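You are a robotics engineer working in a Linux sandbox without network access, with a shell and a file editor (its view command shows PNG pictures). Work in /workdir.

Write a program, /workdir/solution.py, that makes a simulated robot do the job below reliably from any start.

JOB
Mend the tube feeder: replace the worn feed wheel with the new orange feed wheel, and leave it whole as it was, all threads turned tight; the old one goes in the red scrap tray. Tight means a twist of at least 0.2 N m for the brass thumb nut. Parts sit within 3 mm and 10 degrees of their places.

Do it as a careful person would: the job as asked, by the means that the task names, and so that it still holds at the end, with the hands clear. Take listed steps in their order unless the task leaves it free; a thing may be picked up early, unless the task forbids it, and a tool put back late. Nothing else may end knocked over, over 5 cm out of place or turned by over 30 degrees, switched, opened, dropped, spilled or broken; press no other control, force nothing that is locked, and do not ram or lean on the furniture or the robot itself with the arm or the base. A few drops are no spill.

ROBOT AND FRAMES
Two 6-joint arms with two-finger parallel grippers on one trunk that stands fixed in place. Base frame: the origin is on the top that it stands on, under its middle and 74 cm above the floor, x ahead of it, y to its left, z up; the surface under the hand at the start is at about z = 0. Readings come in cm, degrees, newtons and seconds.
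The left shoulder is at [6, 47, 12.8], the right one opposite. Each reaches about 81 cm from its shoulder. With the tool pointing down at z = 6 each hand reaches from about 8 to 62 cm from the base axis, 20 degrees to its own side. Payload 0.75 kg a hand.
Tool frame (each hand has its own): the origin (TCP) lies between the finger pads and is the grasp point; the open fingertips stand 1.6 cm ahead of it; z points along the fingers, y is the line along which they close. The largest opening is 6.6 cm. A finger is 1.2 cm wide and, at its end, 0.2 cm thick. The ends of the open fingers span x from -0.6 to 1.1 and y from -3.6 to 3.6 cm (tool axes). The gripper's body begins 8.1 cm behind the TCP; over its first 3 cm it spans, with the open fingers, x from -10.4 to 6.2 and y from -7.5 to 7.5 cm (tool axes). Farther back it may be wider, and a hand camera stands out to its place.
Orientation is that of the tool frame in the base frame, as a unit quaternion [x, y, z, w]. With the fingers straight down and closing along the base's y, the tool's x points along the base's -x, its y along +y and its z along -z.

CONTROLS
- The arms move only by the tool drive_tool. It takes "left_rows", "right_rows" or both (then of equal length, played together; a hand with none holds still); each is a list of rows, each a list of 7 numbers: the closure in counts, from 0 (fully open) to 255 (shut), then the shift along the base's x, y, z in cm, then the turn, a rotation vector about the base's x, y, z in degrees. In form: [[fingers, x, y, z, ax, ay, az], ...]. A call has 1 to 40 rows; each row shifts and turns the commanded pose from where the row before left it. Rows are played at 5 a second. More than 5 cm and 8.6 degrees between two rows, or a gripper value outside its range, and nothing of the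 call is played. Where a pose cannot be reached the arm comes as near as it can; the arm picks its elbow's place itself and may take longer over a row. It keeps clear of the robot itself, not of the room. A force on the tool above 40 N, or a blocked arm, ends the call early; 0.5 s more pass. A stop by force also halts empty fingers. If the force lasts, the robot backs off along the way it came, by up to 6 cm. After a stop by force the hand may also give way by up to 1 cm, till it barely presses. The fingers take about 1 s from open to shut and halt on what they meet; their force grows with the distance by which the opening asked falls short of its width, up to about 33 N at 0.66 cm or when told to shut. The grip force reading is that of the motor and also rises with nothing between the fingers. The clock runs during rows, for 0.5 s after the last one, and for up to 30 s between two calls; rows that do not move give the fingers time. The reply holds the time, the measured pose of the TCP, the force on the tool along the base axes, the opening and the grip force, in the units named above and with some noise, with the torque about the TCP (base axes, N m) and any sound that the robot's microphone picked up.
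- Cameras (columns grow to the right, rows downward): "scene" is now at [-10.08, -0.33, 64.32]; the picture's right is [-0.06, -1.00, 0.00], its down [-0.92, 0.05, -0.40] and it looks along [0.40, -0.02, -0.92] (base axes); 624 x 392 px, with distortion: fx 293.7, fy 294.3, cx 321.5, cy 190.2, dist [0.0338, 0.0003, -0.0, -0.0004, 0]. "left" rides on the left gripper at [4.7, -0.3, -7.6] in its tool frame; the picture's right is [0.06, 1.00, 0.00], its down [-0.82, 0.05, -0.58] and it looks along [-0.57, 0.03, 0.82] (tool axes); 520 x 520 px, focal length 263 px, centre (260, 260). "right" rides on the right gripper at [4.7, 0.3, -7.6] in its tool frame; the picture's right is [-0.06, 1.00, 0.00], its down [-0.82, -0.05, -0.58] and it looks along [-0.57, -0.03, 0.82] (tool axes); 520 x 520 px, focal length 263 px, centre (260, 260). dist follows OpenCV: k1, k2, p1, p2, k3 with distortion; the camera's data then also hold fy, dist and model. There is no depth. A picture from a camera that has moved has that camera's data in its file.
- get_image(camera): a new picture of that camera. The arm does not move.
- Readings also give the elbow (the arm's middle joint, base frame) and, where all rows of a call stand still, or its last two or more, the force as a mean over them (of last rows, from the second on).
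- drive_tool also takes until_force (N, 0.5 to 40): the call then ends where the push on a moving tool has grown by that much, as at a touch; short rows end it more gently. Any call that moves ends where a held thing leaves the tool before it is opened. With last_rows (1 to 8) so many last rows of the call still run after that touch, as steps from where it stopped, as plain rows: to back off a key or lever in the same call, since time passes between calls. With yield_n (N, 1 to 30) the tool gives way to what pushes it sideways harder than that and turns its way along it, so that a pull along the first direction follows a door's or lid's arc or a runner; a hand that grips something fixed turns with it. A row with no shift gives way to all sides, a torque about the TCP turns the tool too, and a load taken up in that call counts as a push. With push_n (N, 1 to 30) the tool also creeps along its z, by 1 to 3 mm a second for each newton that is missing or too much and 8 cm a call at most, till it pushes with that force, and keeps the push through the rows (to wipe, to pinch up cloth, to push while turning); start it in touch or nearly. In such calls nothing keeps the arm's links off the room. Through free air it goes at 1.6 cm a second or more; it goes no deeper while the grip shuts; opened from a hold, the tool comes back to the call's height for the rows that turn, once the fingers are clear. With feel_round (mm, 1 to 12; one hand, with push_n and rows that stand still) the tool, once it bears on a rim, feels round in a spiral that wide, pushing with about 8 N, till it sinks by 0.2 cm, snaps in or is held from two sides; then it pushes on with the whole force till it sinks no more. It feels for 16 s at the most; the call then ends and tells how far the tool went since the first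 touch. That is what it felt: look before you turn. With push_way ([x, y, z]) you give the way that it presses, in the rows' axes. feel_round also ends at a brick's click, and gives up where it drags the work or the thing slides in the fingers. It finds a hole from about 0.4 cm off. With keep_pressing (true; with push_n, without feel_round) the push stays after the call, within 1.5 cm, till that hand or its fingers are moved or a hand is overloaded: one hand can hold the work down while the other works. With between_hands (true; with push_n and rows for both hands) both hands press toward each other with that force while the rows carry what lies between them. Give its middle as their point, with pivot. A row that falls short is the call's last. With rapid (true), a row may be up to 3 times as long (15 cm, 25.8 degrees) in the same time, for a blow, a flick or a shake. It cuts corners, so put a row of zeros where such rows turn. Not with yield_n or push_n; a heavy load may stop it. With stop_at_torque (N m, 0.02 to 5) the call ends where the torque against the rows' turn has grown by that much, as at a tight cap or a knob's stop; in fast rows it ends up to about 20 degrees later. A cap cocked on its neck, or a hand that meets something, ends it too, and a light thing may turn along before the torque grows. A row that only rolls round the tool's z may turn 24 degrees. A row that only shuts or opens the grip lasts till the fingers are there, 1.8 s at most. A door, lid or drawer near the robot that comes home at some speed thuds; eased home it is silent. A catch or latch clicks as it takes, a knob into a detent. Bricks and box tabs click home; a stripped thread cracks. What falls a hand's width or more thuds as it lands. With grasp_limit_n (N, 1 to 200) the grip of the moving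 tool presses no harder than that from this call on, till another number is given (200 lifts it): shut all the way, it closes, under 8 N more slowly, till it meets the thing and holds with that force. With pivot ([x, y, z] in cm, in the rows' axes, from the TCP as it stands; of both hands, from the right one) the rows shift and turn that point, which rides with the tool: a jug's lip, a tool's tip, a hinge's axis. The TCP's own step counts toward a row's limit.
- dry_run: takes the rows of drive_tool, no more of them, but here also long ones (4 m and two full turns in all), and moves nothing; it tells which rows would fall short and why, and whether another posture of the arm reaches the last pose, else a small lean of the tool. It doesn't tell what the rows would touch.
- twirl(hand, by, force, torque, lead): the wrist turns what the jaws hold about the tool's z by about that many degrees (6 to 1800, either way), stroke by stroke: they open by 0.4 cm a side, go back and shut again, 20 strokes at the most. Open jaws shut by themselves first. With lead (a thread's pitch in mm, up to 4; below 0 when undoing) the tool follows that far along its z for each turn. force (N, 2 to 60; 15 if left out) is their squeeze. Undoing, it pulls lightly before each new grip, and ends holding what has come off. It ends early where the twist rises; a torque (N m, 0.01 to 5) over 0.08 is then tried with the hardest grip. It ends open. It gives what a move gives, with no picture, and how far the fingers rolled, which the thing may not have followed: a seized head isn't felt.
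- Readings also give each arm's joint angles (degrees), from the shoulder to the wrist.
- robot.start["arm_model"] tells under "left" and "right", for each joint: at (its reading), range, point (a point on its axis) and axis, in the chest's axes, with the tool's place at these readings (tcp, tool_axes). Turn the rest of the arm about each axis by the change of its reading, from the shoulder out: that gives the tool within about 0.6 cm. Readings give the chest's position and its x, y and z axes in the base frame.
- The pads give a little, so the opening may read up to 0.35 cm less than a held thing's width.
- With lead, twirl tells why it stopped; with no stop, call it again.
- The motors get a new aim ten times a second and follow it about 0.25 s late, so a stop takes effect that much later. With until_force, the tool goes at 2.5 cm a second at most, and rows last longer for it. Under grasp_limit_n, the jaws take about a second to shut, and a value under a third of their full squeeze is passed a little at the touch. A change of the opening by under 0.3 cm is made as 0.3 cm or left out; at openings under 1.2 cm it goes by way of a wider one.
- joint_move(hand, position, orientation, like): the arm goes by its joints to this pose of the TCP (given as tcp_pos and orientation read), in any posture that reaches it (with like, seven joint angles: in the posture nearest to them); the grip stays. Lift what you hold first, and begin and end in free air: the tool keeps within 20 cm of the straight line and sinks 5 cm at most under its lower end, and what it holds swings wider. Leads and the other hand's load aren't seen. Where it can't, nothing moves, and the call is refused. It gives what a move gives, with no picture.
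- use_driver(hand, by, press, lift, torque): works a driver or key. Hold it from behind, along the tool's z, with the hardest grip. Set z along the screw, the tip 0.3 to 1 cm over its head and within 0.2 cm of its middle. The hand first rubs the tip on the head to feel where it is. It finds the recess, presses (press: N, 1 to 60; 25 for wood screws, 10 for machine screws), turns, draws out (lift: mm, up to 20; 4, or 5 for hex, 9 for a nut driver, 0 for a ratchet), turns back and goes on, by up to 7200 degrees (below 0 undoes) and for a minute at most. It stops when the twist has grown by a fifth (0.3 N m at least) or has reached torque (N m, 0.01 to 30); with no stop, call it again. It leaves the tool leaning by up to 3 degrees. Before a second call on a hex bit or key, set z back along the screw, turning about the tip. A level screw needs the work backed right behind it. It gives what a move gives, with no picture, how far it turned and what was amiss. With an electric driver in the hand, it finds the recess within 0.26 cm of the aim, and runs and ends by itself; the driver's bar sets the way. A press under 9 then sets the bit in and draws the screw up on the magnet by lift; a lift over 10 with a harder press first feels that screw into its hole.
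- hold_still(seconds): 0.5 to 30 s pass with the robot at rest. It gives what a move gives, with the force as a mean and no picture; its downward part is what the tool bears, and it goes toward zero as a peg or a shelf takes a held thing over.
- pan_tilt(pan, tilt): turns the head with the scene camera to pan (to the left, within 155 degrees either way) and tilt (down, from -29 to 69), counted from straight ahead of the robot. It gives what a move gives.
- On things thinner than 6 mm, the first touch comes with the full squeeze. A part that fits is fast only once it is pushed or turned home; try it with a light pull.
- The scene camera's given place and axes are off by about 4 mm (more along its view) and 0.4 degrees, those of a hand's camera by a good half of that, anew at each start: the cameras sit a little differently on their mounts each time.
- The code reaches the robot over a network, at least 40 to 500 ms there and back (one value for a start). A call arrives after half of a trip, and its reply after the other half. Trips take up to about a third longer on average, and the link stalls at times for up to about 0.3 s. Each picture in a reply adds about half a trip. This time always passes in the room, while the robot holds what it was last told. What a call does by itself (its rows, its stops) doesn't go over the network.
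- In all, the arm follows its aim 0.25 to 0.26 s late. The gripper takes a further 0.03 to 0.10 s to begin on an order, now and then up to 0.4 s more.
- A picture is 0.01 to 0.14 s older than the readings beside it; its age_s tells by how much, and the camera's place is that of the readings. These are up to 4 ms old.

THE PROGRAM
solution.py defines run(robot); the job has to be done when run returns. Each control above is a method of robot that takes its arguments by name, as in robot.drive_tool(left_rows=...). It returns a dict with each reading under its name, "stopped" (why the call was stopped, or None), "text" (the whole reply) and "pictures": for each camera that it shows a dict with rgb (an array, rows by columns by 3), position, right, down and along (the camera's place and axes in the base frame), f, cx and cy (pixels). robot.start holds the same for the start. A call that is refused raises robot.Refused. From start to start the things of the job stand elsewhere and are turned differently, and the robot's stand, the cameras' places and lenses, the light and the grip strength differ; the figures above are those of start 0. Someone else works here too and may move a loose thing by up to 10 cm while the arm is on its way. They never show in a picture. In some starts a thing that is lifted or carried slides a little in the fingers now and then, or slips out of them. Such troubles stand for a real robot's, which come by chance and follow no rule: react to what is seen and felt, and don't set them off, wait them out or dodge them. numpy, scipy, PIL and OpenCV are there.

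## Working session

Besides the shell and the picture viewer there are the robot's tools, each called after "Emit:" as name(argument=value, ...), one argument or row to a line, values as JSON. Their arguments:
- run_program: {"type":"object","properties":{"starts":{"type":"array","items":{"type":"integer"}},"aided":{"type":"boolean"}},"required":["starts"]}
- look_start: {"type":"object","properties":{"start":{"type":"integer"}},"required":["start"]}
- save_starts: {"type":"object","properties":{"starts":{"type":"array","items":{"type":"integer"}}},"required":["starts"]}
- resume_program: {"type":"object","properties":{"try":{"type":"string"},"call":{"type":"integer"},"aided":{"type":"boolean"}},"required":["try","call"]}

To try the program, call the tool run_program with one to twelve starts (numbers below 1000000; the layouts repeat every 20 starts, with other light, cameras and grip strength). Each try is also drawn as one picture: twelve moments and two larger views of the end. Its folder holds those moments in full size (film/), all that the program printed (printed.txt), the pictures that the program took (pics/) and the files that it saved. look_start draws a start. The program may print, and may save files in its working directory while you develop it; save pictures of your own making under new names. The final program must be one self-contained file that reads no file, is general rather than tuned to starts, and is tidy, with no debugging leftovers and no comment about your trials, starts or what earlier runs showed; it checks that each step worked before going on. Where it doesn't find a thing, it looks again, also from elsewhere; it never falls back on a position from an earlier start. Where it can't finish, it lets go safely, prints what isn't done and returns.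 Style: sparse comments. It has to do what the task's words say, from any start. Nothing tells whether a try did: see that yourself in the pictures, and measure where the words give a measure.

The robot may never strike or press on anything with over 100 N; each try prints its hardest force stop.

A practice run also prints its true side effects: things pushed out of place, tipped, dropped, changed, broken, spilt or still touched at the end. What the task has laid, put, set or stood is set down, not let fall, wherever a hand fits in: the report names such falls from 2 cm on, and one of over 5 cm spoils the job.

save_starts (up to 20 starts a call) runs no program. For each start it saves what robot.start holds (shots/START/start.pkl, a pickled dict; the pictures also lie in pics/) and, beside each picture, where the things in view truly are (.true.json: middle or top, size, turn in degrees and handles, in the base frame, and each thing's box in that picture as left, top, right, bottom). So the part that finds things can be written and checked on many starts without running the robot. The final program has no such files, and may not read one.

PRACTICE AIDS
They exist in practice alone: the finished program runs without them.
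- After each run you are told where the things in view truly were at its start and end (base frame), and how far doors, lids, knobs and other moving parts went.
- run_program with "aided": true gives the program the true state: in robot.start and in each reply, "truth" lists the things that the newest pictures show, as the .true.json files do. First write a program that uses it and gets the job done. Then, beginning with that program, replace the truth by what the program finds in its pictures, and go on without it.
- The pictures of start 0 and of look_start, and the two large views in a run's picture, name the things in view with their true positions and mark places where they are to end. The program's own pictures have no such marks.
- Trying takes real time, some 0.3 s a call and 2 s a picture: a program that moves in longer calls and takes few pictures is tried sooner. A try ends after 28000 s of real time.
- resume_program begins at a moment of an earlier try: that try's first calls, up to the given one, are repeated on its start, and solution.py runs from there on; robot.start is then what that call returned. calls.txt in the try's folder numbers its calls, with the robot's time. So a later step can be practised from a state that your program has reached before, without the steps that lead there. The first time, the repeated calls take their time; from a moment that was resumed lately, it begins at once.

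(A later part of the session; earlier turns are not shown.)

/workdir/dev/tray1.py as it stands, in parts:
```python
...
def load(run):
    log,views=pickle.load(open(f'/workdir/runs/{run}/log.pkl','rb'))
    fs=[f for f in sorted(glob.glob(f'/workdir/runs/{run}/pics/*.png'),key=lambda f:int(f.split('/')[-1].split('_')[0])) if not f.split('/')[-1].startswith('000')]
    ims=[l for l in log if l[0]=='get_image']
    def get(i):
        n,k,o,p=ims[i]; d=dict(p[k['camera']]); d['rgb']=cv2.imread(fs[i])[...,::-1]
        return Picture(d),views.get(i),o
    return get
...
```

Emit:
run_program(
  starts=[22,23,24,25,26,27,28,30,31,32,33,34],
  aided=true,
)

```text
start 22: the program ran to its end; ended at 1052 s after 606 calls; force stops 0; side effects: none; picture: runs/011_start22/film.png
truly, at the start (base frame, cm): orange feed wheel middle [10.1, 21.9, 1.0], turned 2.0 degrees; orange feed wheel middle [13.0, -2.3, 6.6], turned -90.0 degrees; bearing bridge middle [13.0, 0.0, 9.8], turned -90.0 degrees; brass thumb nut middle [13.0, 8.0, 11.3], turned -90.0 degrees; brass thumb nut middle [13.0, -8.0, 11.3], turned -90.0 degrees; worn feed wheel middle [13.0, 2.3, 6.6], turned -90.0 degrees; scrap top [15.0, -27.0, 0.4], turned -90.0 degrees; leaflet middle [46.8, -11.6, 13.3], turned -103.0 degrees; red scrap tray middle [15.0, -27.0, 1.5], turned -90.0 degrees
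truly, at the end (base frame, cm): orange feed wheel middle [13.0, 2.3, 6.6], turned -31.0 degrees; orange feed wheel middle [13.0, -2.3, 6.6], turned -90.0 degrees; bearing bridge middle [13.0, 0.0, 9.8], turned -90.0 degrees; brass thumb nut middle [13.0, 8.0, 11.3], turned 84.0 degrees; brass thumb nut middle [13.0, -8.0, 11.3], turned 48.0 degrees; worn feed wheel middle [15.1, -26.9, 1.4], turned -117.0 degrees; scrap top [15.0, -27.0, 0.4], turned -90.0 degrees; red scrap tray middle [15.0, -27.0, 1.5], turned -90.0 degrees; leaflet middle [46.8, -11.6, 13.3], turned -103.0 degrees
Trying the left thumb nut again: it slipped out of the fingers
Trying the spacer again: it slipped out of the fingers
The feeder is mended.

start 23: the program ran to its end; ended at 942 s after 632 calls; force stops 0; side effects: none; picture: runs/011_start23/film.png
truly, at the start (base frame, cm): orange feed wheel middle [36.3, 23.2, 1.0], turned 163.0 degrees; orange feed wheel middle [23.0, 2.7, 6.6], turned -90.0 degrees; bearing bridge middle [23.0, 5.0, 9.8], turned -90.0 degrees; brass thumb nut middle [23.0, 13.0, 11.3], turned -90.0 degrees; brass thumb nut middle [23.0, -3.0, 11.3], turned -90.0 degrees; worn feed wheel middle [23.0, 7.3, 6.6], turned -90.0 degrees; scrap top [25.0, -22.0, 0.4], turned -90.0 degrees; red scrap tray middle [25.0, -22.0, 1.5], turned -90.0 degrees; leaflet middle [55.1, -5.3, 13.3], turned -69.0 degrees
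truly, at the end (base frame, cm): orange feed wheel middle [23.0, 7.3, 6.6], turned 91.0 degrees; orange feed wheel middle [23.0, 2.7, 6.6], turned -90.0 degrees; bearing bridge middle [23.0, 5.0, 9.8], turned -91.0 degrees; brass thumb nut middle [23.0, 13.0, 11.3], turned 71.0 degrees; brass thumb nut middle [23.0, -3.0, 11.3], turned 66.0 degrees; worn feed wheel middle [25.5, -22.3, 1.4], turned -135.0 degrees; scrap top [25.7, -22.2, 0.4], turned -90.0 degrees; red scrap tray middle [25.7, -22.2, 1.5], turned -90.0 degrees
The feeder is mended.

start 24: the program ran to its end; ended at 881 s after 585 calls; force stops 0; side effects: none; picture: runs/011_start24/film.png
truly, at the start (base frame, cm): orange feed wheel middle [12.6, 0.5, 1.0], turned -32.0 degrees; orange feed wheel middle [23.0, 2.7, 6.6], turned -90.0 degrees; bearing bridge middle [23.0, 5.0, 9.8], turned -90.0 degrees; brass thumb nut middle [23.0, 13.0, 11.3], turned -90.0 degrees; brass thumb nut middle [23.0, -3.0, 11.3], turned -90.0 degrees; worn feed wheel middle [23.0, 7.3, 6.6], turned -90.0 degrees; scrap top [25.0, -22.0, 0.4], turned -90.0 degrees; leaflet middle [49.8, 13.2, 13.3], turned -106.0 degrees; red scrap tray middle [25.0, -22.0, 1.5], turned -90.0 degrees
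truly, at the end (base frame, cm): orange feed wheel middle [23.0, 7.3, 6.6], turned 30.0 degrees; orange feed wheel middle [23.0, 2.7, 6.6], turned -90.0 degrees; bearing bridge middle [23.0, 5.0, 9.8], turned -90.0 degrees; brass thumb nut middle [23.0, 13.0, 11.3], turned 57.0 degrees; brass thumb nut middle [23.0, -3.0, 11.3], turned 48.0 degrees; worn feed wheel middle [25.2, -21.8, 1.4], turned -135.0 degrees; scrap top [25.0, -22.0, 0.4], turned -90.0 degrees; red scrap tray middle [25.0, -22.0, 1.5], turned -90.0 degrees; leaflet middle [49.8, 13.2, 13.3], turned -106.0 degrees
The feeder is mended.

start 25: the program ran to its end; ended at 990 s after 608 calls; force stops 0; side effects: none; picture: runs/011_start25/film.png
truly, at the start (base frame, cm): orange feed wheel middle [16.9, 3.9, 1.0], turned 175.0 degrees; orange feed wheel middle [28.0, -7.3, 6.6], turned -90.0 degrees; bearing bridge middle [28.0, -5.0, 9.8], turned -90.0 degrees; brass thumb nut middle [28.0, 3.0, 11.3], turned -90.0 degrees; brass thumb nut middle [28.0, -13.0, 11.3], turned -90.0 degrees; worn feed wheel middle [28.0, -2.7, 6.6], turned -90.0 degrees; scrap top [30.0, -32.0, 0.4], turned -90.0 degrees; red scrap tray middle [30.0, -32.0, 1.5], turned -90.0 degrees; leaflet middle [54.8, -18.7, 13.3], turned -91.0 degrees
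truly, at the end (base frame, cm): orange feed wheel middle [28.0, -2.7, 6.6], turned 93.0 degrees; orange feed wheel middle [28.0, -7.3, 6.6], turned -90.0 degrees; bearing bridge middle [28.0, -5.0, 9.8], turned -90.0 degrees; brass thumb nut middle [28.0, 3.0, 11.3], turned 68.0 degrees; brass thumb nut middle [28.0, -13.0, 11.3], turned 53.0 degrees; worn feed wheel middle [30.3, -31.9, 1.4], turned -150.0 degrees; scrap top [30.0, -32.0, 0.4], turned -90.0 degrees; red scrap tray middle [30.0, -32.0, 1.5], turned -90.0 degrees; leaflet middle [54.8, -18.7, 13.3], turned -91.0 degrees
The feeder is mended.

start 26: the program ran to its end; ended at 937 s after 578 calls; force stops 0; side effects: none; picture: runs/011_start26/film.png
truly, at the start (base frame, cm): orange feed wheel middle [3.7, 30.9, 1.0], turned -66.0 degrees; orange feed wheel middle [13.0, 7.7, 6.6], turned -90.0 degrees; bearing bridge middle [13.0, 10.0, 9.8], turned -90.0 degrees; brass thumb nut middle [13.0, 18.0, 11.3], turned -90.0 degrees; brass thumb nut middle [13.0, 2.0, 11.3], turned -90.0 degrees; worn feed wheel middle [13.0, 12.3, 6.6], turned -90.0 degrees; scrap top [15.0, -17.0, 0.4], turned -90.0 degrees; leaflet middle [34.9, 13.4, 13.3], turned -84.0 degrees
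truly, at the end (base frame, cm): orange feed wheel middle [13.0, 12.3, 6.6], turned -90.0 degrees; orange feed wheel middle [13.0, 7.7, 6.6], turned -90.0 degrees; bearing bridge middle [13.0, 10.0, 9.8], turned -90.0 degrees; brass thumb nut middle [13.0, 18.0, 11.3], turned 55.0 degrees; brass thumb nut middle [13.0, 2.0, 11.3], turned 62.0 degrees; worn feed wheel middle [15.1, -16.3, 1.4], turned -74.0 degrees; scrap top [15.0, -17.0, 0.4], turned -90.0 degrees; leaflet middle [34.9, 13.4, 13.3], turned -84.0 degrees; red scrap tray middle [15.0, -17.0, 1.5], turned -90.0 degrees
The feeder is mended.

start 27: the program ran to its end; ended at 424 s after 265 calls; force stops 0; side effects: fd bridge is still touched; picture: runs/011_start27/film.png
truly, at the start (base frame, cm): orange feed wheel middle [26.3, 29.2, 1.0], turned -11.0 degrees; orange feed wheel middle [28.0, -7.3, 6.6], turned -90.0 degrees; bearing bridge middle [28.0, -5.0, 9.8], turned -90.0 degrees; brass thumb nut middle [28.0, 3.0, 11.3], turned -90.0 degrees; brass thumb nut middle [28.0, -13.0, 11.3], turned -90.0 degrees; worn feed wheel middle [28.0, -2.7, 6.6], turned -90.0 degrees; scrap top [30.0, -32.0, 0.4], turned -90.0 degrees; red scrap tray middle [30.0, -32.0, 1.5], turned -90.0 degrees; leaflet middle [63.2, -2.2, 13.3], turned -73.0 degrees
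truly, at the end (base frame, cm): orange feed wheel middle [26.3, 29.2, 1.0], turned -11.0 degrees; black spacer middle [28.0, -2.7, 8.4], turned -90.0 degrees; orange feed wheel middle [28.0, -7.3, 6.6], turned -90.0 degrees; black spacer middle [28.0, -7.3, 8.4], turned -90.0 degrees; bearing bridge middle [13.9, -17.7, 4.2], turned -90.0 degrees; brass thumb nut middle [28.0, 14.1, 1.0], turned 9.0 degrees; brass thumb nut middle [16.3, -13.6, 1.0], turned 4.0 degrees; worn feed wheel middle [28.0, -2.7, 6.6], turned -90.0 degrees; scrap top [30.0, -32.0, 0.4], turned -90.0 degrees; red scrap tray middle [30.0, -32.0, 1.5], turned -90.0 degrees
Trying the bridge again: something is under the bridge
Trying the bridge again: something is under the bridge
Trying the bridge again: something is under the bridge
Trying the bridge again: something is under the bridge
Trying the bridge again: something is under the bridge
Trying the bridge again: the right arm finds no clear way
Trying the bridge again: the right arm finds no clear way
Trying the bridge again: the right arm finds no clear way
Trying the bridge again: the right arm finds no clear way
Trying the bridge again: the right arm finds no clear way
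Trying the bridge again: the right arm finds no clear way
Trying the bridge again: the right arm finds no clear way
Stopped: the bridge didn't get to its place.
Not done: the left thumb nut is not refitted.
Not done: the right thumb nut is not refitted.
Not done: the bridge is not refitted.
Not done: the spacer is not refitted.
Not done: the worn wheel is not in the tray.
Not done: the new wheel is not refitted.

start 28: the program ran to its end; ended at 893 s after 590 calls; force stops 0; side effects: none; picture: runs/011_start28/film.png
truly, at the start (base frame, cm): orange feed wheel middle [14.3, 23.4, 1.0], turned -117.0 degrees; orange feed wheel middle [18.0, 2.7, 6.6], turned -90.0 degrees; bearing bridge middle [18.0, 5.0, 9.8], turned -90.0 degrees; brass thumb nut middle [18.0, 13.0, 11.3], turned -90.0 degrees; brass thumb nut middle [18.0, -3.0, 11.3], turned -90.0 degrees; worn feed wheel middle [18.0, 7.3, 6.6], turned -90.0 degrees; scrap top [20.0, -22.0, 0.4], turned -90.0 degrees; leaflet middle [49.0, -6.1, 13.3], turned -95.0 degrees; red scrap tray middle [20.0, -22.0, 1.5], turned -90.0 degrees
truly, at the end (base frame, cm): orange feed wheel middle [18.0, 7.3, 6.6], turned -90.0 degrees; orange feed wheel middle [18.0, 2.7, 6.6], turned -90.0 degrees; bearing bridge middle [18.0, 5.0, 9.8], turned -90.0 degrees; brass thumb nut middle [18.0, 13.0, 11.3], turned 61.0 degrees; brass thumb nut middle [18.0, -3.0, 11.3], turned 46.0 degrees; worn feed wheel middle [20.2, -21.9, 1.4], turned -120.0 degrees; scrap top [20.0, -22.0, 0.4], turned -90.0 degrees; red scrap tray middle [20.0, -22.0, 1.5], turned -90.0 degrees; leaflet middle [49.0, -6.1, 13.3], turned -95.0 degrees
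The feeder is mended.

start 30: the program ran to its end; ended at 999 s after 656 calls; force stops 0; side effects: none; picture: runs/011_start30/film.png
truly, at the start (base frame, cm): orange feed wheel middle [30.8, 23.2, 1.0], turned 100.0 degrees; orange feed wheel middle [28.0, -2.3, 6.6], turned -90.0 degrees; bearing bridge middle [28.0, 0.0, 9.8], turned -90.0 degrees; brass thumb nut middle [28.0, 8.0, 11.3], turned -90.0 degrees; brass thumb nut middle [28.0, -8.0, 11.3], turned -90.0 degrees; worn feed wheel middle [28.0, 2.3, 6.6], turned -90.0 degrees; scrap top [30.0, -27.0, 0.4], turned -90.0 degrees; leaflet middle [54.6, 12.9, 13.3], turned -71.0 degrees; red scrap tray middle [30.0, -27.0, 1.5], turned -90.0 degrees
truly, at the end (base frame, cm): orange feed wheel middle [28.0, 2.3, 6.6], turned 31.0 degrees; black spacer middle [28.0, 2.3, 8.4], turned -90.0 degrees; orange feed wheel middle [28.0, -2.3, 6.6], turned -90.0 degrees; black spacer middle [28.0, -2.3, 8.4], turned -90.0 degrees; bearing bridge middle [28.0, 0.0, 9.8], turned -90.0 degrees; brass thumb nut middle [28.0, 8.0, 11.3], turned 54.0 degrees; brass thumb nut middle [28.0, -8.0, 11.3], turned 47.0 degrees; worn feed wheel middle [30.1, -26.9, 1.4], turned -135.0 degrees; scrap top [30.0, -27.0, 0.4], turned -90.0 degrees; red scrap tray middle [30.0, -27.0, 1.5], turned -90.0 degrees
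The feeder is mended.

start 31: the program ran to its end; ended at 1015 s after 732 calls; force stops 0; side effects: none; picture: runs/011_start31/film.png
truly, at the start (base frame, cm): orange feed wheel middle [7.7, 30.9, 1.0], turned 76.0 degrees; orange feed wheel middle [13.0, 2.7, 6.6], turned -90.0 degrees; bearing bridge middle [13.0, 5.0, 9.8], turned -90.0 degrees; brass thumb nut middle [13.0, 13.0, 11.3], turned -90.0 degrees; brass thumb nut middle [13.0, -3.0, 11.3], turned -90.0 degrees; worn feed wheel middle [13.0, 7.3, 6.6], turned -90.0 degrees; scrap top [15.0, -22.0, 0.4], turned -90.0 degrees; leaflet middle [47.0, 13.0, 13.3], turned -82.0 degrees; red scrap tray middle [15.0, -22.0, 1.5], turned -90.0 degrees
truly, at the end (base frame, cm): orange feed wheel middle [13.0, 7.3, 6.6], turned 91.0 degrees; orange feed wheel middle [13.0, 2.7, 6.6], turned -90.0 degrees; bearing bridge middle [13.0, 5.0, 9.8], turned -90.0 degrees; brass thumb nut middle [24.6, 13.3, 1.0], turned 6.0 degrees; brass thumb nut middle [26.3, -30.7, 1.0], turned 89.0 degrees; worn feed wheel middle [15.0, -21.9, 1.4], turned -105.0 degrees; scrap top [15.0, -22.0, 0.4], turned -90.0 degrees; red scrap tray middle [15.0, -22.0, 1.5], turned -90.0 degrees; leaflet middle [47.0, 13.0, 13.3], turned -82.0 degrees
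Trying the bridge again: it slipped out of the fingers
Trying the bridge again: it slipped out of the fingers
Trying the right thumb nut again: it slipped out of the fingers
Trying the right thumb nut again: the right thumb nut isn't where it was seen
Trying the right thumb nut again: the right thumb nut isn't where it was seen
Trying the right thumb nut again: the right thumb nut isn't where it was seen
Trying the right thumb nut again: the right thumb nut isn't where it was seen
Trying the right thumb nut again: the right thumb nut doesn't catch its thread
Trying the right thumb nut again: the right thumb nut isn't where it was seen
Trying the right thumb nut again: the right thumb nut isn't where it was seen
Trying the right thumb nut again: the right thumb nut isn't where it was seen
Trying the right thumb nut again: the right thumb nut isn't where it was seen
Trying the right thumb nut again: the right thumb nut isn't where it was seen
Stopped: the right thumb nut didn't get to its place.
Not done: the left thumb nut is not refitted.
Not done: the right thumb nut is not refitted.

start 32: the program ran to its end; ended at 1084 s after 608 calls; force stops 0; side effects: none; picture: runs/011_start32/film.png
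truly, at the start (base frame, cm): orange feed wheel middle [18.5, 17.6, 1.0], turned 43.0 degrees; orange feed wheel middle [23.0, -2.3, 6.6], turned -90.0 degrees; bearing bridge middle [23.0, 0.0, 9.8], turned -90.0 degrees; brass thumb nut middle [23.0, 8.0, 11.3], turned -90.0 degrees; brass thumb nut middle [23.0, -8.0, 11.3], turned -90.0 degrees; worn feed wheel middle [23.0, 2.3, 6.6], turned -90.0 degrees; scrap top [25.0, -27.0, 0.4], turned -90.0 degrees; leaflet middle [42.9, 7.1, 13.3], turned -79.0 degrees; red scrap tray middle [25.0, -27.0, 1.5], turned -90.0 degrees
truly, at the end (base frame, cm): orange feed wheel middle [23.0, 2.3, 6.6], turned -29.0 degrees; orange feed wheel middle [23.0, -2.3, 6.6], turned -90.0 degrees; bearing bridge middle [23.0, 0.0, 9.8], turned -90.0 degrees; brass thumb nut middle [23.0, 8.0, 11.3], turned 51.0 degrees; brass thumb nut middle [23.0, -8.0, 11.3], turned 30.0 degrees; worn feed wheel middle [25.1, -26.9, 1.4], turned -135.0 degrees; scrap top [25.0, -27.0, 0.4], turned -90.0 degrees; red scrap tray middle [25.0, -27.0, 1.5], turned -90.0 degrees; leaflet middle [42.9, 7.1, 13.3], turned -79.0 degrees
The feeder is mended.

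start 33: the program ran to its end; ended at 898 s after 593 calls; force stops 0; side effects: none; picture: runs/011_start33/film.png
truly, at the start (base frame, cm): orange feed wheel middle [32.9, 6.0, 1.0], turned 1.0 degrees; orange feed wheel middle [18.0, 2.7, 6.6], turned -90.0 degrees; bearing bridge middle [18.0, 5.0, 9.8], turned -90.0 degrees; brass thumb nut middle [18.0, 13.0, 11.3], turned -90.0 degrees; brass thumb nut middle [18.0, -3.0, 11.3], turned -90.0 degrees; worn feed wheel middle [18.0, 7.3, 6.6], turned -90.0 degrees; scrap top [20.0, -22.0, 0.4], turned -90.0 degrees; leaflet middle [47.2, 9.6, 13.3], turned -92.0 degrees; red scrap tray middle [20.0, -22.0, 1.5], turned -90.0 degrees
truly, at the end (base frame, cm): orange feed wheel middle [18.0, 7.3, 6.6], turned 30.0 degrees; orange feed wheel middle [18.0, 2.7, 6.6], turned -90.0 degrees; bearing bridge middle [18.0, 5.0, 9.8], turned -90.0 degrees; brass thumb nut middle [18.0, 13.0, 11.3], turned 56.0 degrees; brass thumb nut middle [18.0, -3.0, 11.3], turned 58.0 degrees; worn feed wheel middle [20.1, -21.9, 1.4], turned -121.0 degrees; scrap top [20.0, -22.0, 0.4], turned -90.0 degrees; red scrap tray middle [20.0, -22.0, 1.5], turned -90.0 degrees; leaflet middle [47.2, 9.6, 13.3], turned -92.0 degrees
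The feeder is mended.

start 34: the program ran to its end; ended at 312 s after 199 calls; force stops 0; side effects: fd nut b on the floor; picture: runs/011_start34/film.png
truly, at the start (base frame, cm): orange feed wheel middle [18.5, 5.9, 1.0], turned 26.0 degrees; orange feed wheel middle [28.0, -7.3, 6.6], turned -90.0 degrees; bearing bridge middle [28.0, -5.0, 9.8], turned -90.0 degrees; brass thumb nut middle [28.0, 3.0, 11.3], turned -90.0 degrees; brass thumb nut middle [28.0, -13.0, 11.3], turned -90.0 degrees; worn feed wheel middle [28.0, -2.7, 6.6], turned -90.0 degrees; scrap top [30.0, -32.0, 0.4], turned -90.0 degrees; red scrap tray middle [30.0, -32.0, 1.5], turned -90.0 degrees; leaflet middle [56.8, 0.8, 13.3], turned -92.0 degrees
truly, at the end (base frame, cm): orange feed wheel middle [18.5, 5.9, 1.0], turned 26.0 degrees; orange feed wheel middle [28.0, -7.3, 6.6], turned -90.0 degrees; bearing bridge middle [28.0, -5.0, 9.8], turned -90.0 degrees; brass thumb nut middle [28.0, 18.0, 1.0], turned 6.0 degrees; worn feed wheel middle [28.0, -2.7, 6.6], turned -90.0 degrees; scrap top [30.0, -32.0, 0.4], turned -90.0 degrees; red scrap tray middle [30.0, -32.0, 1.5], turned -90.0 degrees
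Trying the left thumb nut again: it slipped out of the fingers
Trying the right thumb nut again: it slipped out of the fingers
Trying the right thumb nut again: the right thumb nut isn't to be seen
Trying the right thumb nut again: the right thumb nut isn't to be seen
Trying the right thumb nut again: the right thumb nut isn't to be seen
Trying the right thumb nut again: the right thumb nut isn't to be seen
Trying the right thumb nut again: the right thumb nut isn't to be seen
Trying the right thumb nut again: the right thumb nut isn't to be seen
Trying the right thumb nut again: the right thumb nut isn't to be seen
Trying the right thumb nut again: the right thumb nut isn't to be seen
Trying the right thumb nut again: the right thumb nut isn't to be seen
Trying the right thumb nut again: the right thumb nut isn't to be seen
Trying the right thumb nut again: the right thumb nut isn't to be seen
Stopped: the right thumb nut didn't get to its place.
Not done: the left thumb nut is not refitted.
Not done: the right thumb nut is not refitted.
Not done: the bridge is not refitted.
Not done: the spacer is not refitted.
Not done: the worn wheel is not in the tray.
Not done: the new wheel is not refitted.
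```

```bash
cd /workdir; for s in 22 31 34; do echo "== $s"; grep -n -B4 -A3 "left the tool" runs/011_start$s/log.txt | grep -v "  find\|stock\|TEXT" | cut -c1-260; done | head -90
```

```text
== 22
59-[75 p12] held left thumb nut 0.83 58 [-0.04  0.03  1.39] change [-0.04  0.03  0.14 -0.45 -0.63 -0.  ] 2.67
60-[75 p12] look left True 0.83 125 [-0.05  0.    0.07 -0.03 -0.19  0.1 ] at [-0.07  8.01 15.28] 70 O[10.1,21.9,1.0]/2/0 O[13.0,-2.3,6.6]/-90/0 B[13.0,0.0,9.8]/-90/0 N[13.0,8.0,14.0]/138/0 N[13.0,-8.0,11.3]/-90/0 W[13.0,2.3,6.6]/-90/0 T[15.0,-27.0,1.5]/-90/0
61-[76 p12] lay spot left thumb nut 1.6 [24.  8.  1.] yaw -60
62-[77 p12] travel left [23.97  8.01  6.89] -60 via None 15.2
63:[78 p12] drive_tool STOPPED stopped in row 26 (left hand): the held thing left the tool; the commanded pose is now the measured one
64-[78 p12] TROUBLE it slipped out of the fingers O[10.1,21.9,1.0]/2/0 O[13.0,-2.3,6.6]/-90/0 B[13.0,0.0,9.8]/-90/0 N[13.0,8.0,14.0]/138/0 N[13.0,-8.0,11.3]/-90/0 W[13.0,2.3,6.6]/-90/0 T[15.0,-27.0,1.5]/-90/0
65-[78 p12] ==== bring left thumb nut hand -> table robot 162s real 213s
66-[80 p12] travel left [20. 35. 26.] 0 via None 26.0
--
237-[234 p41] travel left [26.05  3.85  6.54] -65 via None 14.1
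238-[236 p42] held spacer 0.83 46 [0.2  0.01 1.2 ] change [ 0.01 -0.   -0.04 -0.33 -0.05  0.01] 1.89
239-[236 p42] look left False 1.0 30 [ 0.06 -0.03 -0.02 -0.07 -0.06 -0.14] at [13.41  3.59  6.46] -65 O[10.1,21.9,1.0]/2/0 S[26.2,3.9,5.3]/-75/1 O[13.0,-2.3,6.6]/-90/0 S[13.0,-2.3,8.4]/-90/0 B[25.9,21.7,0.5]/-30/0 N[26.0,11.6,1.0]/38/0 N[24.0,-14.4,1.0]/-36/0 
240-[236 p42] bare 1.0
241:[237 p42] drive_tool STOPPED stopped in row 5 (left hand): the held thing left the tool; the commanded pose is now the measured one
242-[237 p42] TROUBLE it slipped out of the fingers O[10.1,21.9,1.0]/2/0 S[26.2,3.9,5.3]/-75/1 O[13.0,-2.3,6.6]/-90/0 S[13.0,-2.3,8.4]/-90/0 B[25.9,21.7,0.5]/-30/0 N[26.0,11.6,1.0]/38/0 N[24.0,-14.4,1.0]/-36/0 W[13.0,2.3,6.6]/-90/0 T[15.0,-27.0,1.5]/-90/0
243-[237 p42] ==== bring spacer hand -> table robot 439s real 550s
244-[239 p42] travel left [20. 35. 26.] 0 via None 26.0
== 31
170-[184 p28] travel left [20.19 23.99  6.24] 0 via None 14.7
171-[186 p29] held bridge 0.82 154 [0.15 0.01 1.32] change [-0.03 -0.02  0.08  0.88 -0.51 -0.17] 2.74
172-[186 p29] look left True 0.99 44 [ 0.07  0.25  0.35  0.64  1.05 -0.21] at [ 7.95 18.63  6.83] 0 O[7.7,30.9,1.0]/76/0 O[13.0,2.7,6.6]/-90/0 B[20.7,23.5,5.3]/0/1 N[24.6,13.3,1.0]/6/0 N[24.6,-8.7,1.0]/-36/0 W[13.0,7.3,6.6]/-90/0 T[15.0,-22.0,1.5]/-90/0
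173-[186 p29] bare 1.0
174:[187 p29] drive_tool STOPPED stopped in row 5 (left hand): the held thing left the tool; the commanded pose is now the measured one
175-[187 p29] TROUBLE it slipped out of the fingers O[7.7,30.9,1.0]/76/0 O[13.0,2.7,6.6]/-90/0 B[20.7,23.5,5.3]/0/1 N[24.6,13.3,1.0]/6/0 N[24.6,-8.7,1.0]/-36/0 W[13.0,7.3,6.6]/-90/0 T[15.0,-22.0,1.5]/-90/0
176-[187 p29] ==== bring bridge hand -> table robot 311s real 418s
177-[189 p29] travel left [20. 35. 26.] 0 via None 26.0
--
204-[200 p33] look left False 1.0 9 [ 0.08 -0.01 -0.02  0.07  0.28 -0.19] at [ 8.01 18.69  2.22] 1 O[7.7,30.9,1.0]/76/0 S[13.0,7.3,8.4]/-90/0 O[13.0,2.7,6.6]/-90/0 S[13.0,2.7,8.4]/-90/0 B[20.8,23.4,0.5]/1/0 N[24.6,13.3,1.0]/6/0 N[24.6,-8.7,1.0]/-36/0 W[13.0,7.
207-[200 p33] spot bridge [19.96 24.2   0.46] [-0.05  0.01  0.05  0.    0.    0.14]
208:[203 p33] drive_tool STOPPED stopped in row 8 (left hand): the held thing left the tool; the commanded pose is now the measured one
209-[203 p33] TROUBLE it slipped out of the fingers O[7.7,30.9,1.0]/76/0 S[13.0,7.3,8.4]/-90/0 O[13.0,2.7,6.6]/-90/0 S[13.0,2.7,8.4]/-90/0 B[20.8,23.4,0.5]/1/0 N[24.6,13.3,1.0]/6/0 N[24.6,-8.7,1.0]/-36/0 W[13.0,7.3,6.6]/-90/0 T[15.0,-22.0,1.5]/-90/0
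210-[203 p33] ==== bring bridge hand -> table robot 331s real 437s
211-[205 p33] travel left [20. 35. 26.] 0 via None 26.0
--
548-[451 p91] look right False 0.99 33 [ 0.09 -0.03 -0.07  0.17  0.5   0.25] at [ 11.89 -13.69   2.94] 70 O[13.0,7.3,6.6]/91/0 O[13.0,2.7,6.6]/-90/0 B[13.0,5.0,9.8]/-90/0 N[24.6,13.3,1.0]/6/0 N[24.6,-8.7,1.0]/-36/0 W[15.0,-21.9,1.4]/-105/0 T[15.0,-22.0,1.5]/-9
551-[451 p91] spot right thumb nut [24.06 -8.08  1.18] [ 0.   -0.02  0.07  0.    0.   -0.  ]
552:[454 p91] drive_tool STOPPED stopped in row 8 (right hand): the held thing left the tool; the commanded pose is now the measured one
553-[454 p91] TROUBLE it slipped out of the fingers O[13.0,7.3,6.6]/91/0 O[13.0,2.7,6.6]/-90/0 B[13.0,5.0,9.8]/-90/0 N[24.6,13.3,1.0]/6/0 N[24.6,-8.7,1.0]/-36/0 W[15.0,-21.9,1.4]/-105/0 T[15.0,-22.0,1.5]/-90/0
554-[454 p91] ==== bring right thumb nut hand -> feeder robot 632s real 796s
555-[456 p91] travel right [ 20. -35.  26.] 0 via None 26.0
== 34
70-[84 p12] travel left [28.   13.98  6.83] -45 via None 15.8
71-[86 p13] held left thumb nut 0.89 63 [0.01 0.   1.31] change [-0.    0.   -0.02  0.01 -0.9  -0.01] 2.7
72-[86 p13] look left False 0.94 35 [ 0.03 -0.27  0.39  2.56  0.24 -0.09] at [-0.19 18.84  7.32] -44 O[18.5,5.9,1.0]/26/0 O[28.0,-7.3,6.6]/-90/0 B[28.0,-5.0,9.8]/-90/0 N[27.9,14.1,5.7]/6/1 N[28.0,-13.0,11.3]/-90/0 W[28.0,-2.7,6.6]/-90/0 T[30.0,-32.0,1.5]/-90/0
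73-[86 p13] bare 1.0
74:[87 p13] drive_tool STOPPED stopped in row 5 (left hand): the held thing left the tool; the commanded pose is now the measured one
75-[87 p13] TROUBLE it slipped out of the fingers O[18.5,5.9,1.0]/26/0 O[28.0,-7.3,6.6]/-90/0 B[28.0,-5.0,9.8]/-90/0 N[27.9,14.1,5.7]/6/1 N[28.0,-13.0,11.3]/-90/0 W[28.0,-2.7,6.6]/-90/0 T[30.0,-32.0,1.5]/-90/0
76-[87 p13] ==== bring left thumb nut hand -> table robot 150s real 212s
77-[89 p13] travel left [20. 35. 26.] 0 via None 26.0
--
164-[181 p25] undo [0.08 0.01 1.86] 2.68 -0.057578476413776815
165-[182 p25]   pull 0.8 0.17 -4.3 2.68
166-[183 p25]   pull 1.1 0.45 -3.8 2.68
167-[184 p25]   pull 1.4 0.74 -2.9 2.68
168:[185 p25] drive_tool STOPPED stopped in row 3 (right hand): the held thing left the tool; the commanded pose is now the measured one
169-[185 p25] TROUBLE it slipped out of the fingers O[18.5,5.9,1.0]/26/0 O[28.0,-7.3,6.6]/-90/0 B[28.0,-5.0,9.8]/-90/0 N[28.0,18.0,1.0]/6/0 N[28.0,-13.0,11.3]/-90/0 W[28.0,-2.7,6.6]/-90/0 T[30.0,-32.0,1.5]/-90/0
170-[185 p25] ==== bring right thumb nut hand -> table robot 299s real 410s
171-[187 p25] travel right [ 20. -35.  26.] 0 via None 26.0
```

```bash
cd /workdir && grep -n -A40 "bring bridge feeder" runs/011_start27/log.txt | grep -v "  find\|stock" | cut -c1-220 | head -50
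```

```text
150:[180 p23] ==== bring bridge feeder -> table robot 289s real 379s
151-[181 p23] travel right [ 20. -35.  26.] 0 via None 26.0
166-[184 p24] grasp bridge right 0.1 yaw 90 lean 0
167-[186 p24] travel right [27.95 -4.87 14.1 ] 90 via None 26.5
168-[188 p25] look right True 0.85 219 [-0.03  0.   -0.05  0.09 -0.53  0.08] at [ 0.08  0.14 13.8 ] 90 O[26.3,29.2,1.0]/-11/0 O[28.0,-7.3,6.6]/-90/0 B[28.0,-5.0,9.8]/-90/0 N[28.0,14.1,1.0]/9/0 N[16.2,-13.9,1.0]/5/0 W[28.
169-[188 p25] spot bridge 0.8 165 [-0.    0.03 -0.01 -0.01  0.07  0.14]
170-[191 p26] look right True 0.87 236 [-0.02 -0.   -0.   -0.03 -0.15  0.12] at [-0.09  0.14 14.02] 90 O[26.3,29.2,1.0]/-11/0 O[28.0,-7.3,6.6]/-90/0 B[28.0,-5.0,9.8]/-90/0 N[28.0,14.1,1.0]/9/0 N[16.2,-13.9,1.0]/5/0 W[28.
171-[191 p26] spot bridge 0.8 166 [ 0.01  0.03  0.   -0.05 -0.01  0.13]
172-[194 p27] look right True 0.8 186 [ 0.02 -0.02 -0.02 -0.02 -0.29  0.02] at [-0.05  0.22 11.57] 90 O[26.3,29.2,1.0]/-11/0 O[28.0,-7.3,6.6]/-90/0 B[28.0,-5.0,9.8]/-90/0 N[28.0,14.1,1.0]/9/0 N[16.2,-13.9,1.0]/5/0 W[28.0
173-[194 p27] spot bridge 0.76 155 [-0.02  0.03  0.01  0.04  0.03  0.22]
174-[198 p28] held bridge 0.73 138 [ 0.06 -0.01  1.44] change [-0.11 -0.01  0.11 -0.08 -0.71  0.09] 2.72
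175-[198 p28] look right True 0.93 85 [-0.02  0.01 -0.02  0.06 -0.06 -0.  ] at [ 0.01  0.05 13.65] 90 O[26.3,29.2,1.0]/-11/0 O[28.0,-7.3,6.6]/-90/0 S[28.0,-7.3,8.4]/-90/0 B[28.0,-5.1,12.3]/-90/0 N[28.0,14.1,1.0]/9/0 N[16
176-[199 p28] lay spot bridge 1.8 [16.  -4.   0.5] yaw 90
177-[200 p28] travel right [15.99 -3.92  6.44] 90 via None 15.7
178-[202 p29] held bridge 0.91 170 [0.08 0.02 1.38] change [ 0.02  0.03 -0.06 -1.57  0.18 -0.3 ] 2.72
179-[202 p29] look right True 0.96 48 [ 0.03 -0.14 -0.01  0.29  0.39  0.12] at [-11.82   0.92   6.43] 90 O[26.3,29.2,1.0]/-11/0 O[28.0,-7.3,6.6]/-90/0 B[16.2,-4.1,4.9]/-90/1 N[28.0,14.1,1.0]/9/0 N[16.2,-13.9,1.0]/5/0 W[2
180-[202 p29] bare 1.0
181-[204 p30] held bridge 0.85 159 [0.09 0.02 1.4 ] change [ 0.01 -0.    0.02 -0.27  4.56  0.11] 2.72
182-[204 p30] look right False 1.0 27 [-0.02  0.   -0.01  0.01  0.02 -0.01] at [-11.9    1.27   3.23] 90 O[26.3,29.2,1.0]/-11/0 O[28.0,-7.3,6.6]/-90/0 B[16.3,-3.8,1.7]/-90/5 N[28.0,14.1,1.0]/9/0 N[16.2,-13.8,1.1]/5/4 W[2
183-[205 p30]   lower 1.04 1.16 -0.7 [0.15 0.11]
184-[206 p30]   lower 0.74 1.14 11.1 [0.14 0.25]
185-[207 p30] TROUBLE something is under the bridge O[26.3,29.2,1.0]/-11/0 O[28.0,-7.3,6.6]/-90/0 B[16.3,-3.8,1.7]/-90/5 N[28.0,14.1,1.0]/9/0 N[16.2,-13.8,1.1]/5/4 W[28.0,-2.7,6.6]/-90/0 T[30.0,-32.0,1.5]/-90/0
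186-[207 p30] ==== bring bridge hand -> table robot 322s real 416s
187-[208 p30] travel right [ 20. -35.  26.] 0 via None 26.0
```

```bash
cd /workdir && sed -n '140,166p' runs/011_start27/log.txt | cut -c1-200; python3 - <<'E'
import pickle,numpy as np
np.set_printoptions(precision=2,suppress=True,linewidth=200)
for run in ('011_start22','011_start31','011_start34'):
  log,views=pickle.load(open(f'runs/{run}/log.pkl','rb'))
  for i,(n,k,o,p) in enumerate(log):
    if o.get('stopped') and 'left the tool' in o['stopped']:
        s='left' if 'left_rows' in k else 'right'
        prev=[l for l in log[:i] if l[0]=='drive_tool'][-1][2]
        print(run,i,len(k[s+'_rows']),prev[s+'_tcp_pos'],'->',o[s+'_tcp_pos'],o[s+'_gripper_width'],o[s+'_grip_force'],round(o['time_s']-prev['time_s'],1),[l for l in o['text'].split('\n') if not l.startswith(('left','right','chest','head','time'))][:3])
        nx=[l for l in log[i:] if l[0]=='get_image'][0][2]
        print('     ',[(t['name'][:9],t['centre'],t['tilt']) for t in nx['truth'] if t['name'] in('brass thumb nut','black spacer','bearing bridge')])
E
```

```text
[171 p22] look right True 0.85 112 [-0.01 -0.02  0.11 -0.29  0.67 -0.14] at [-12.17  -8.74   3.85] 76 O[26.3,29.2,1.0]/-11/0 O[28.0,-7.3,6.6]/-90/0 B[28.0,-5.0,9.8]/-90/0 N[28.0,14.1,1.0]/9/0 N[15.9,-
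[172 p22]   lower 0.93 0.82 2.1 [ 0.03 -0.13]
[173 p22]   lower 0.63 0.56 -0.5 [ 0.04 -0.08]
[174 p22]   lower 0.33 0.28 -0.2 [ 0.07 -0.04]
[175 p22]   lower 0.03 0.07 7.5 [ 0.03 -0.  ]
[176 p22]   lower -0.27 0.06 11.8 [0.03 0.01]
[180 p23] look right True 0.84 160 [ 0.04  0.02  0.1  -0.13  0.54  0.11] at [-11.81  -9.03   5.5 ] 75 O[26.3,29.2,1.0]/-11/0 S[28.0,-2.7,8.4]/-90/0 O[28.0,-7.3,6.6]/-90/0 B[28.0,-5.0,9.8]/-90/0 N[28.0
[180 p23]   find brass 1.0 0.81 87 [ 16.1  -14.     1.02] -0.0
[180 p23]   find brass 1.0 0.81 87 [ 16.1  -14.     1.02] 75.1
[180 p23] spot right thumb nut [ 16.1  -14.     1.02] [ 0.05 -0.02 -0.04  0.    0.   -0.  ]
[180 p23] ==== bring bridge feeder -> table robot 289s real 379s
[181 p23] travel right [ 20. -35.  26.] 0 via None 26.0
[183 p24]   find red 0.59 0.7 88 [ 29.73 -31.93   1.49] 0.2
[183 p24]   find red 0.43 0.44 55 [ 30.57 -32.89   1.54] 89.9
[183 p24]   find red 0.59 0.74 93 [ 29.61 -31.7    1.67] 179.2
[183 p24] stock scrap tray 1.5 [ 29.61 -31.7    1.67] 179
[183 p24]   find brass 0.98 0.83 92 [27.95 13.94  0.97] 0.0
[183 p24]   find brass 0.94 0.84 93 [27.96 13.94  0.97] -44.7
[183 p24] stock left thumb nut 1.5 [27.95 13.94  0.97] -45
[183 p24]   find brass 0.02 0.85 94 [ 16.22 -14.04   1.01] 75.1
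[183 p24]   find orange 0.8 0.89 143 [26.3  29.14  0.98] 11.5
[183 p24]   find orange 0.8 0.89 143 [26.31 29.14  0.97] 11.9
[183 p24] stock new wheel 1.5 [26.3  29.14  0.98] 12
[183 p24]   find brass 0.02 0.85 94 [ 16.22 -14.04   1.01] 75.1
[183 p24]   find brass 0.02 0.85 94 [ 16.22 -14.04   1.01] 75.1
[183 p24] stock right thumb nut MISSING
[184 p24] grasp bridge right 0.1 yaw 90 lean 0
011_start22 77 26 [13.3, 8.89, 15.2] -> [24.52, 8.68, 6.86] 0.0 25.8 7.9 ['stopped in row 26 (left hand): the held thing left the tool; the commanded pose is now the measured one']
      [('bearing b', [13.0, 0.0, 9.8], 0), ('brass thu', [24.1, 7.9, 1.0], 0), ('brass thu', [13.0, -8.0, 11.3], 0)]
011_start22 236 5 [26.61, 4.63, 6.31] -> [26.37, 4.38, 3.14] 0.0 23.7 3.2 ['stopped in row 5 (left hand): the held thing left the tool; the commanded pose is now the measured one']
      [('black spa', [26.3, 3.5, 0.8], 0), ('black spa', [13.0, -2.3, 8.4], 0), ('bearing b', [25.9, 21.7, 0.5], 0), ('brass thu', [26.0, 11.6, 1.0], 0), ('brass thu', [24.0, -14.4, 1.0], 0)]
011_start31 186 5 [20.67, 23.38, 6.78] -> [20.8, 23.09, 3.13] 0.0 23.0 2.2 ['stopped in row 5 (left hand): the held thing left the tool; the commanded pose is now the measured one']
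      [('black spa', [13.0, 7.3, 8.4], 0), ('black spa', [13.0, 2.7, 8.4], 0), ('bearing b', [20.8, 23.4, 0.5], 0), ('brass thu', [24.6, 13.3, 1.0], 0), ('brass thu', [24.6, -8.7, 1.0], 0)]
011_start31 202 9 [20.81, 23.32, 2.01] -> [20.83, 23.31, 6.45] 0.0 26.3 2.1 ['stopped in row 8 (left hand): the held thing left the tool; the commanded pose is now the measured one']
      [('black spa', [13.0, 7.3, 8.4], 0), ('black spa', [13.0, 2.7, 8.4], 0), ('bearing b', [20.8, 23.3, 0.5], 0), ('brass thu', [24.6, 13.3, 1.0], 0), ('brass thu', [24.6, -8.7, 1.0], 0)]
011_start31 453 8 [25.11, -9.41, 2.2] -> [25.09, -9.43, 5.84] 0.0 24.3 3.0 ['stopped in row 8 (right hand): the held thing left the tool; the commanded pose is now the measured one']
      [('bearing b', [13.0, 5.0, 9.8], 0), ('brass thu', [24.6, 13.3, 1.0], 0), ('brass thu', [19.3, -6.6, 1.0], 180)]
011_start34 86 5 [27.85, 13.94, 7.06] -> [28.02, 14.0, 3.76] 0.0 25.8 1.9 ['stopped in row 5 (left hand): the held thing left the tool; the commanded pose is now the measured one']
      [('bearing b', [28.0, -5.0, 9.8], 0), ('brass thu', [28.9, 14.9, 1.0], 0), ('brass thu', [28.0, -13.0, 11.3], 0)]
011_start34 184 3 [28.19, -13.96, 13.88] -> [28.19, -13.97, 15.16] 0.0 25.6 1.8 ['stopped in row 3 (right hand): the held thing left the tool; the commanded pose is now the measured one']
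      [('bearing b', [28.0, -5.0, 9.8], 0), ('brass thu', [28.0, 18.0, 1.0], 0), ('brass thu', [60.4, -54.4, -73.0], 180)]
```

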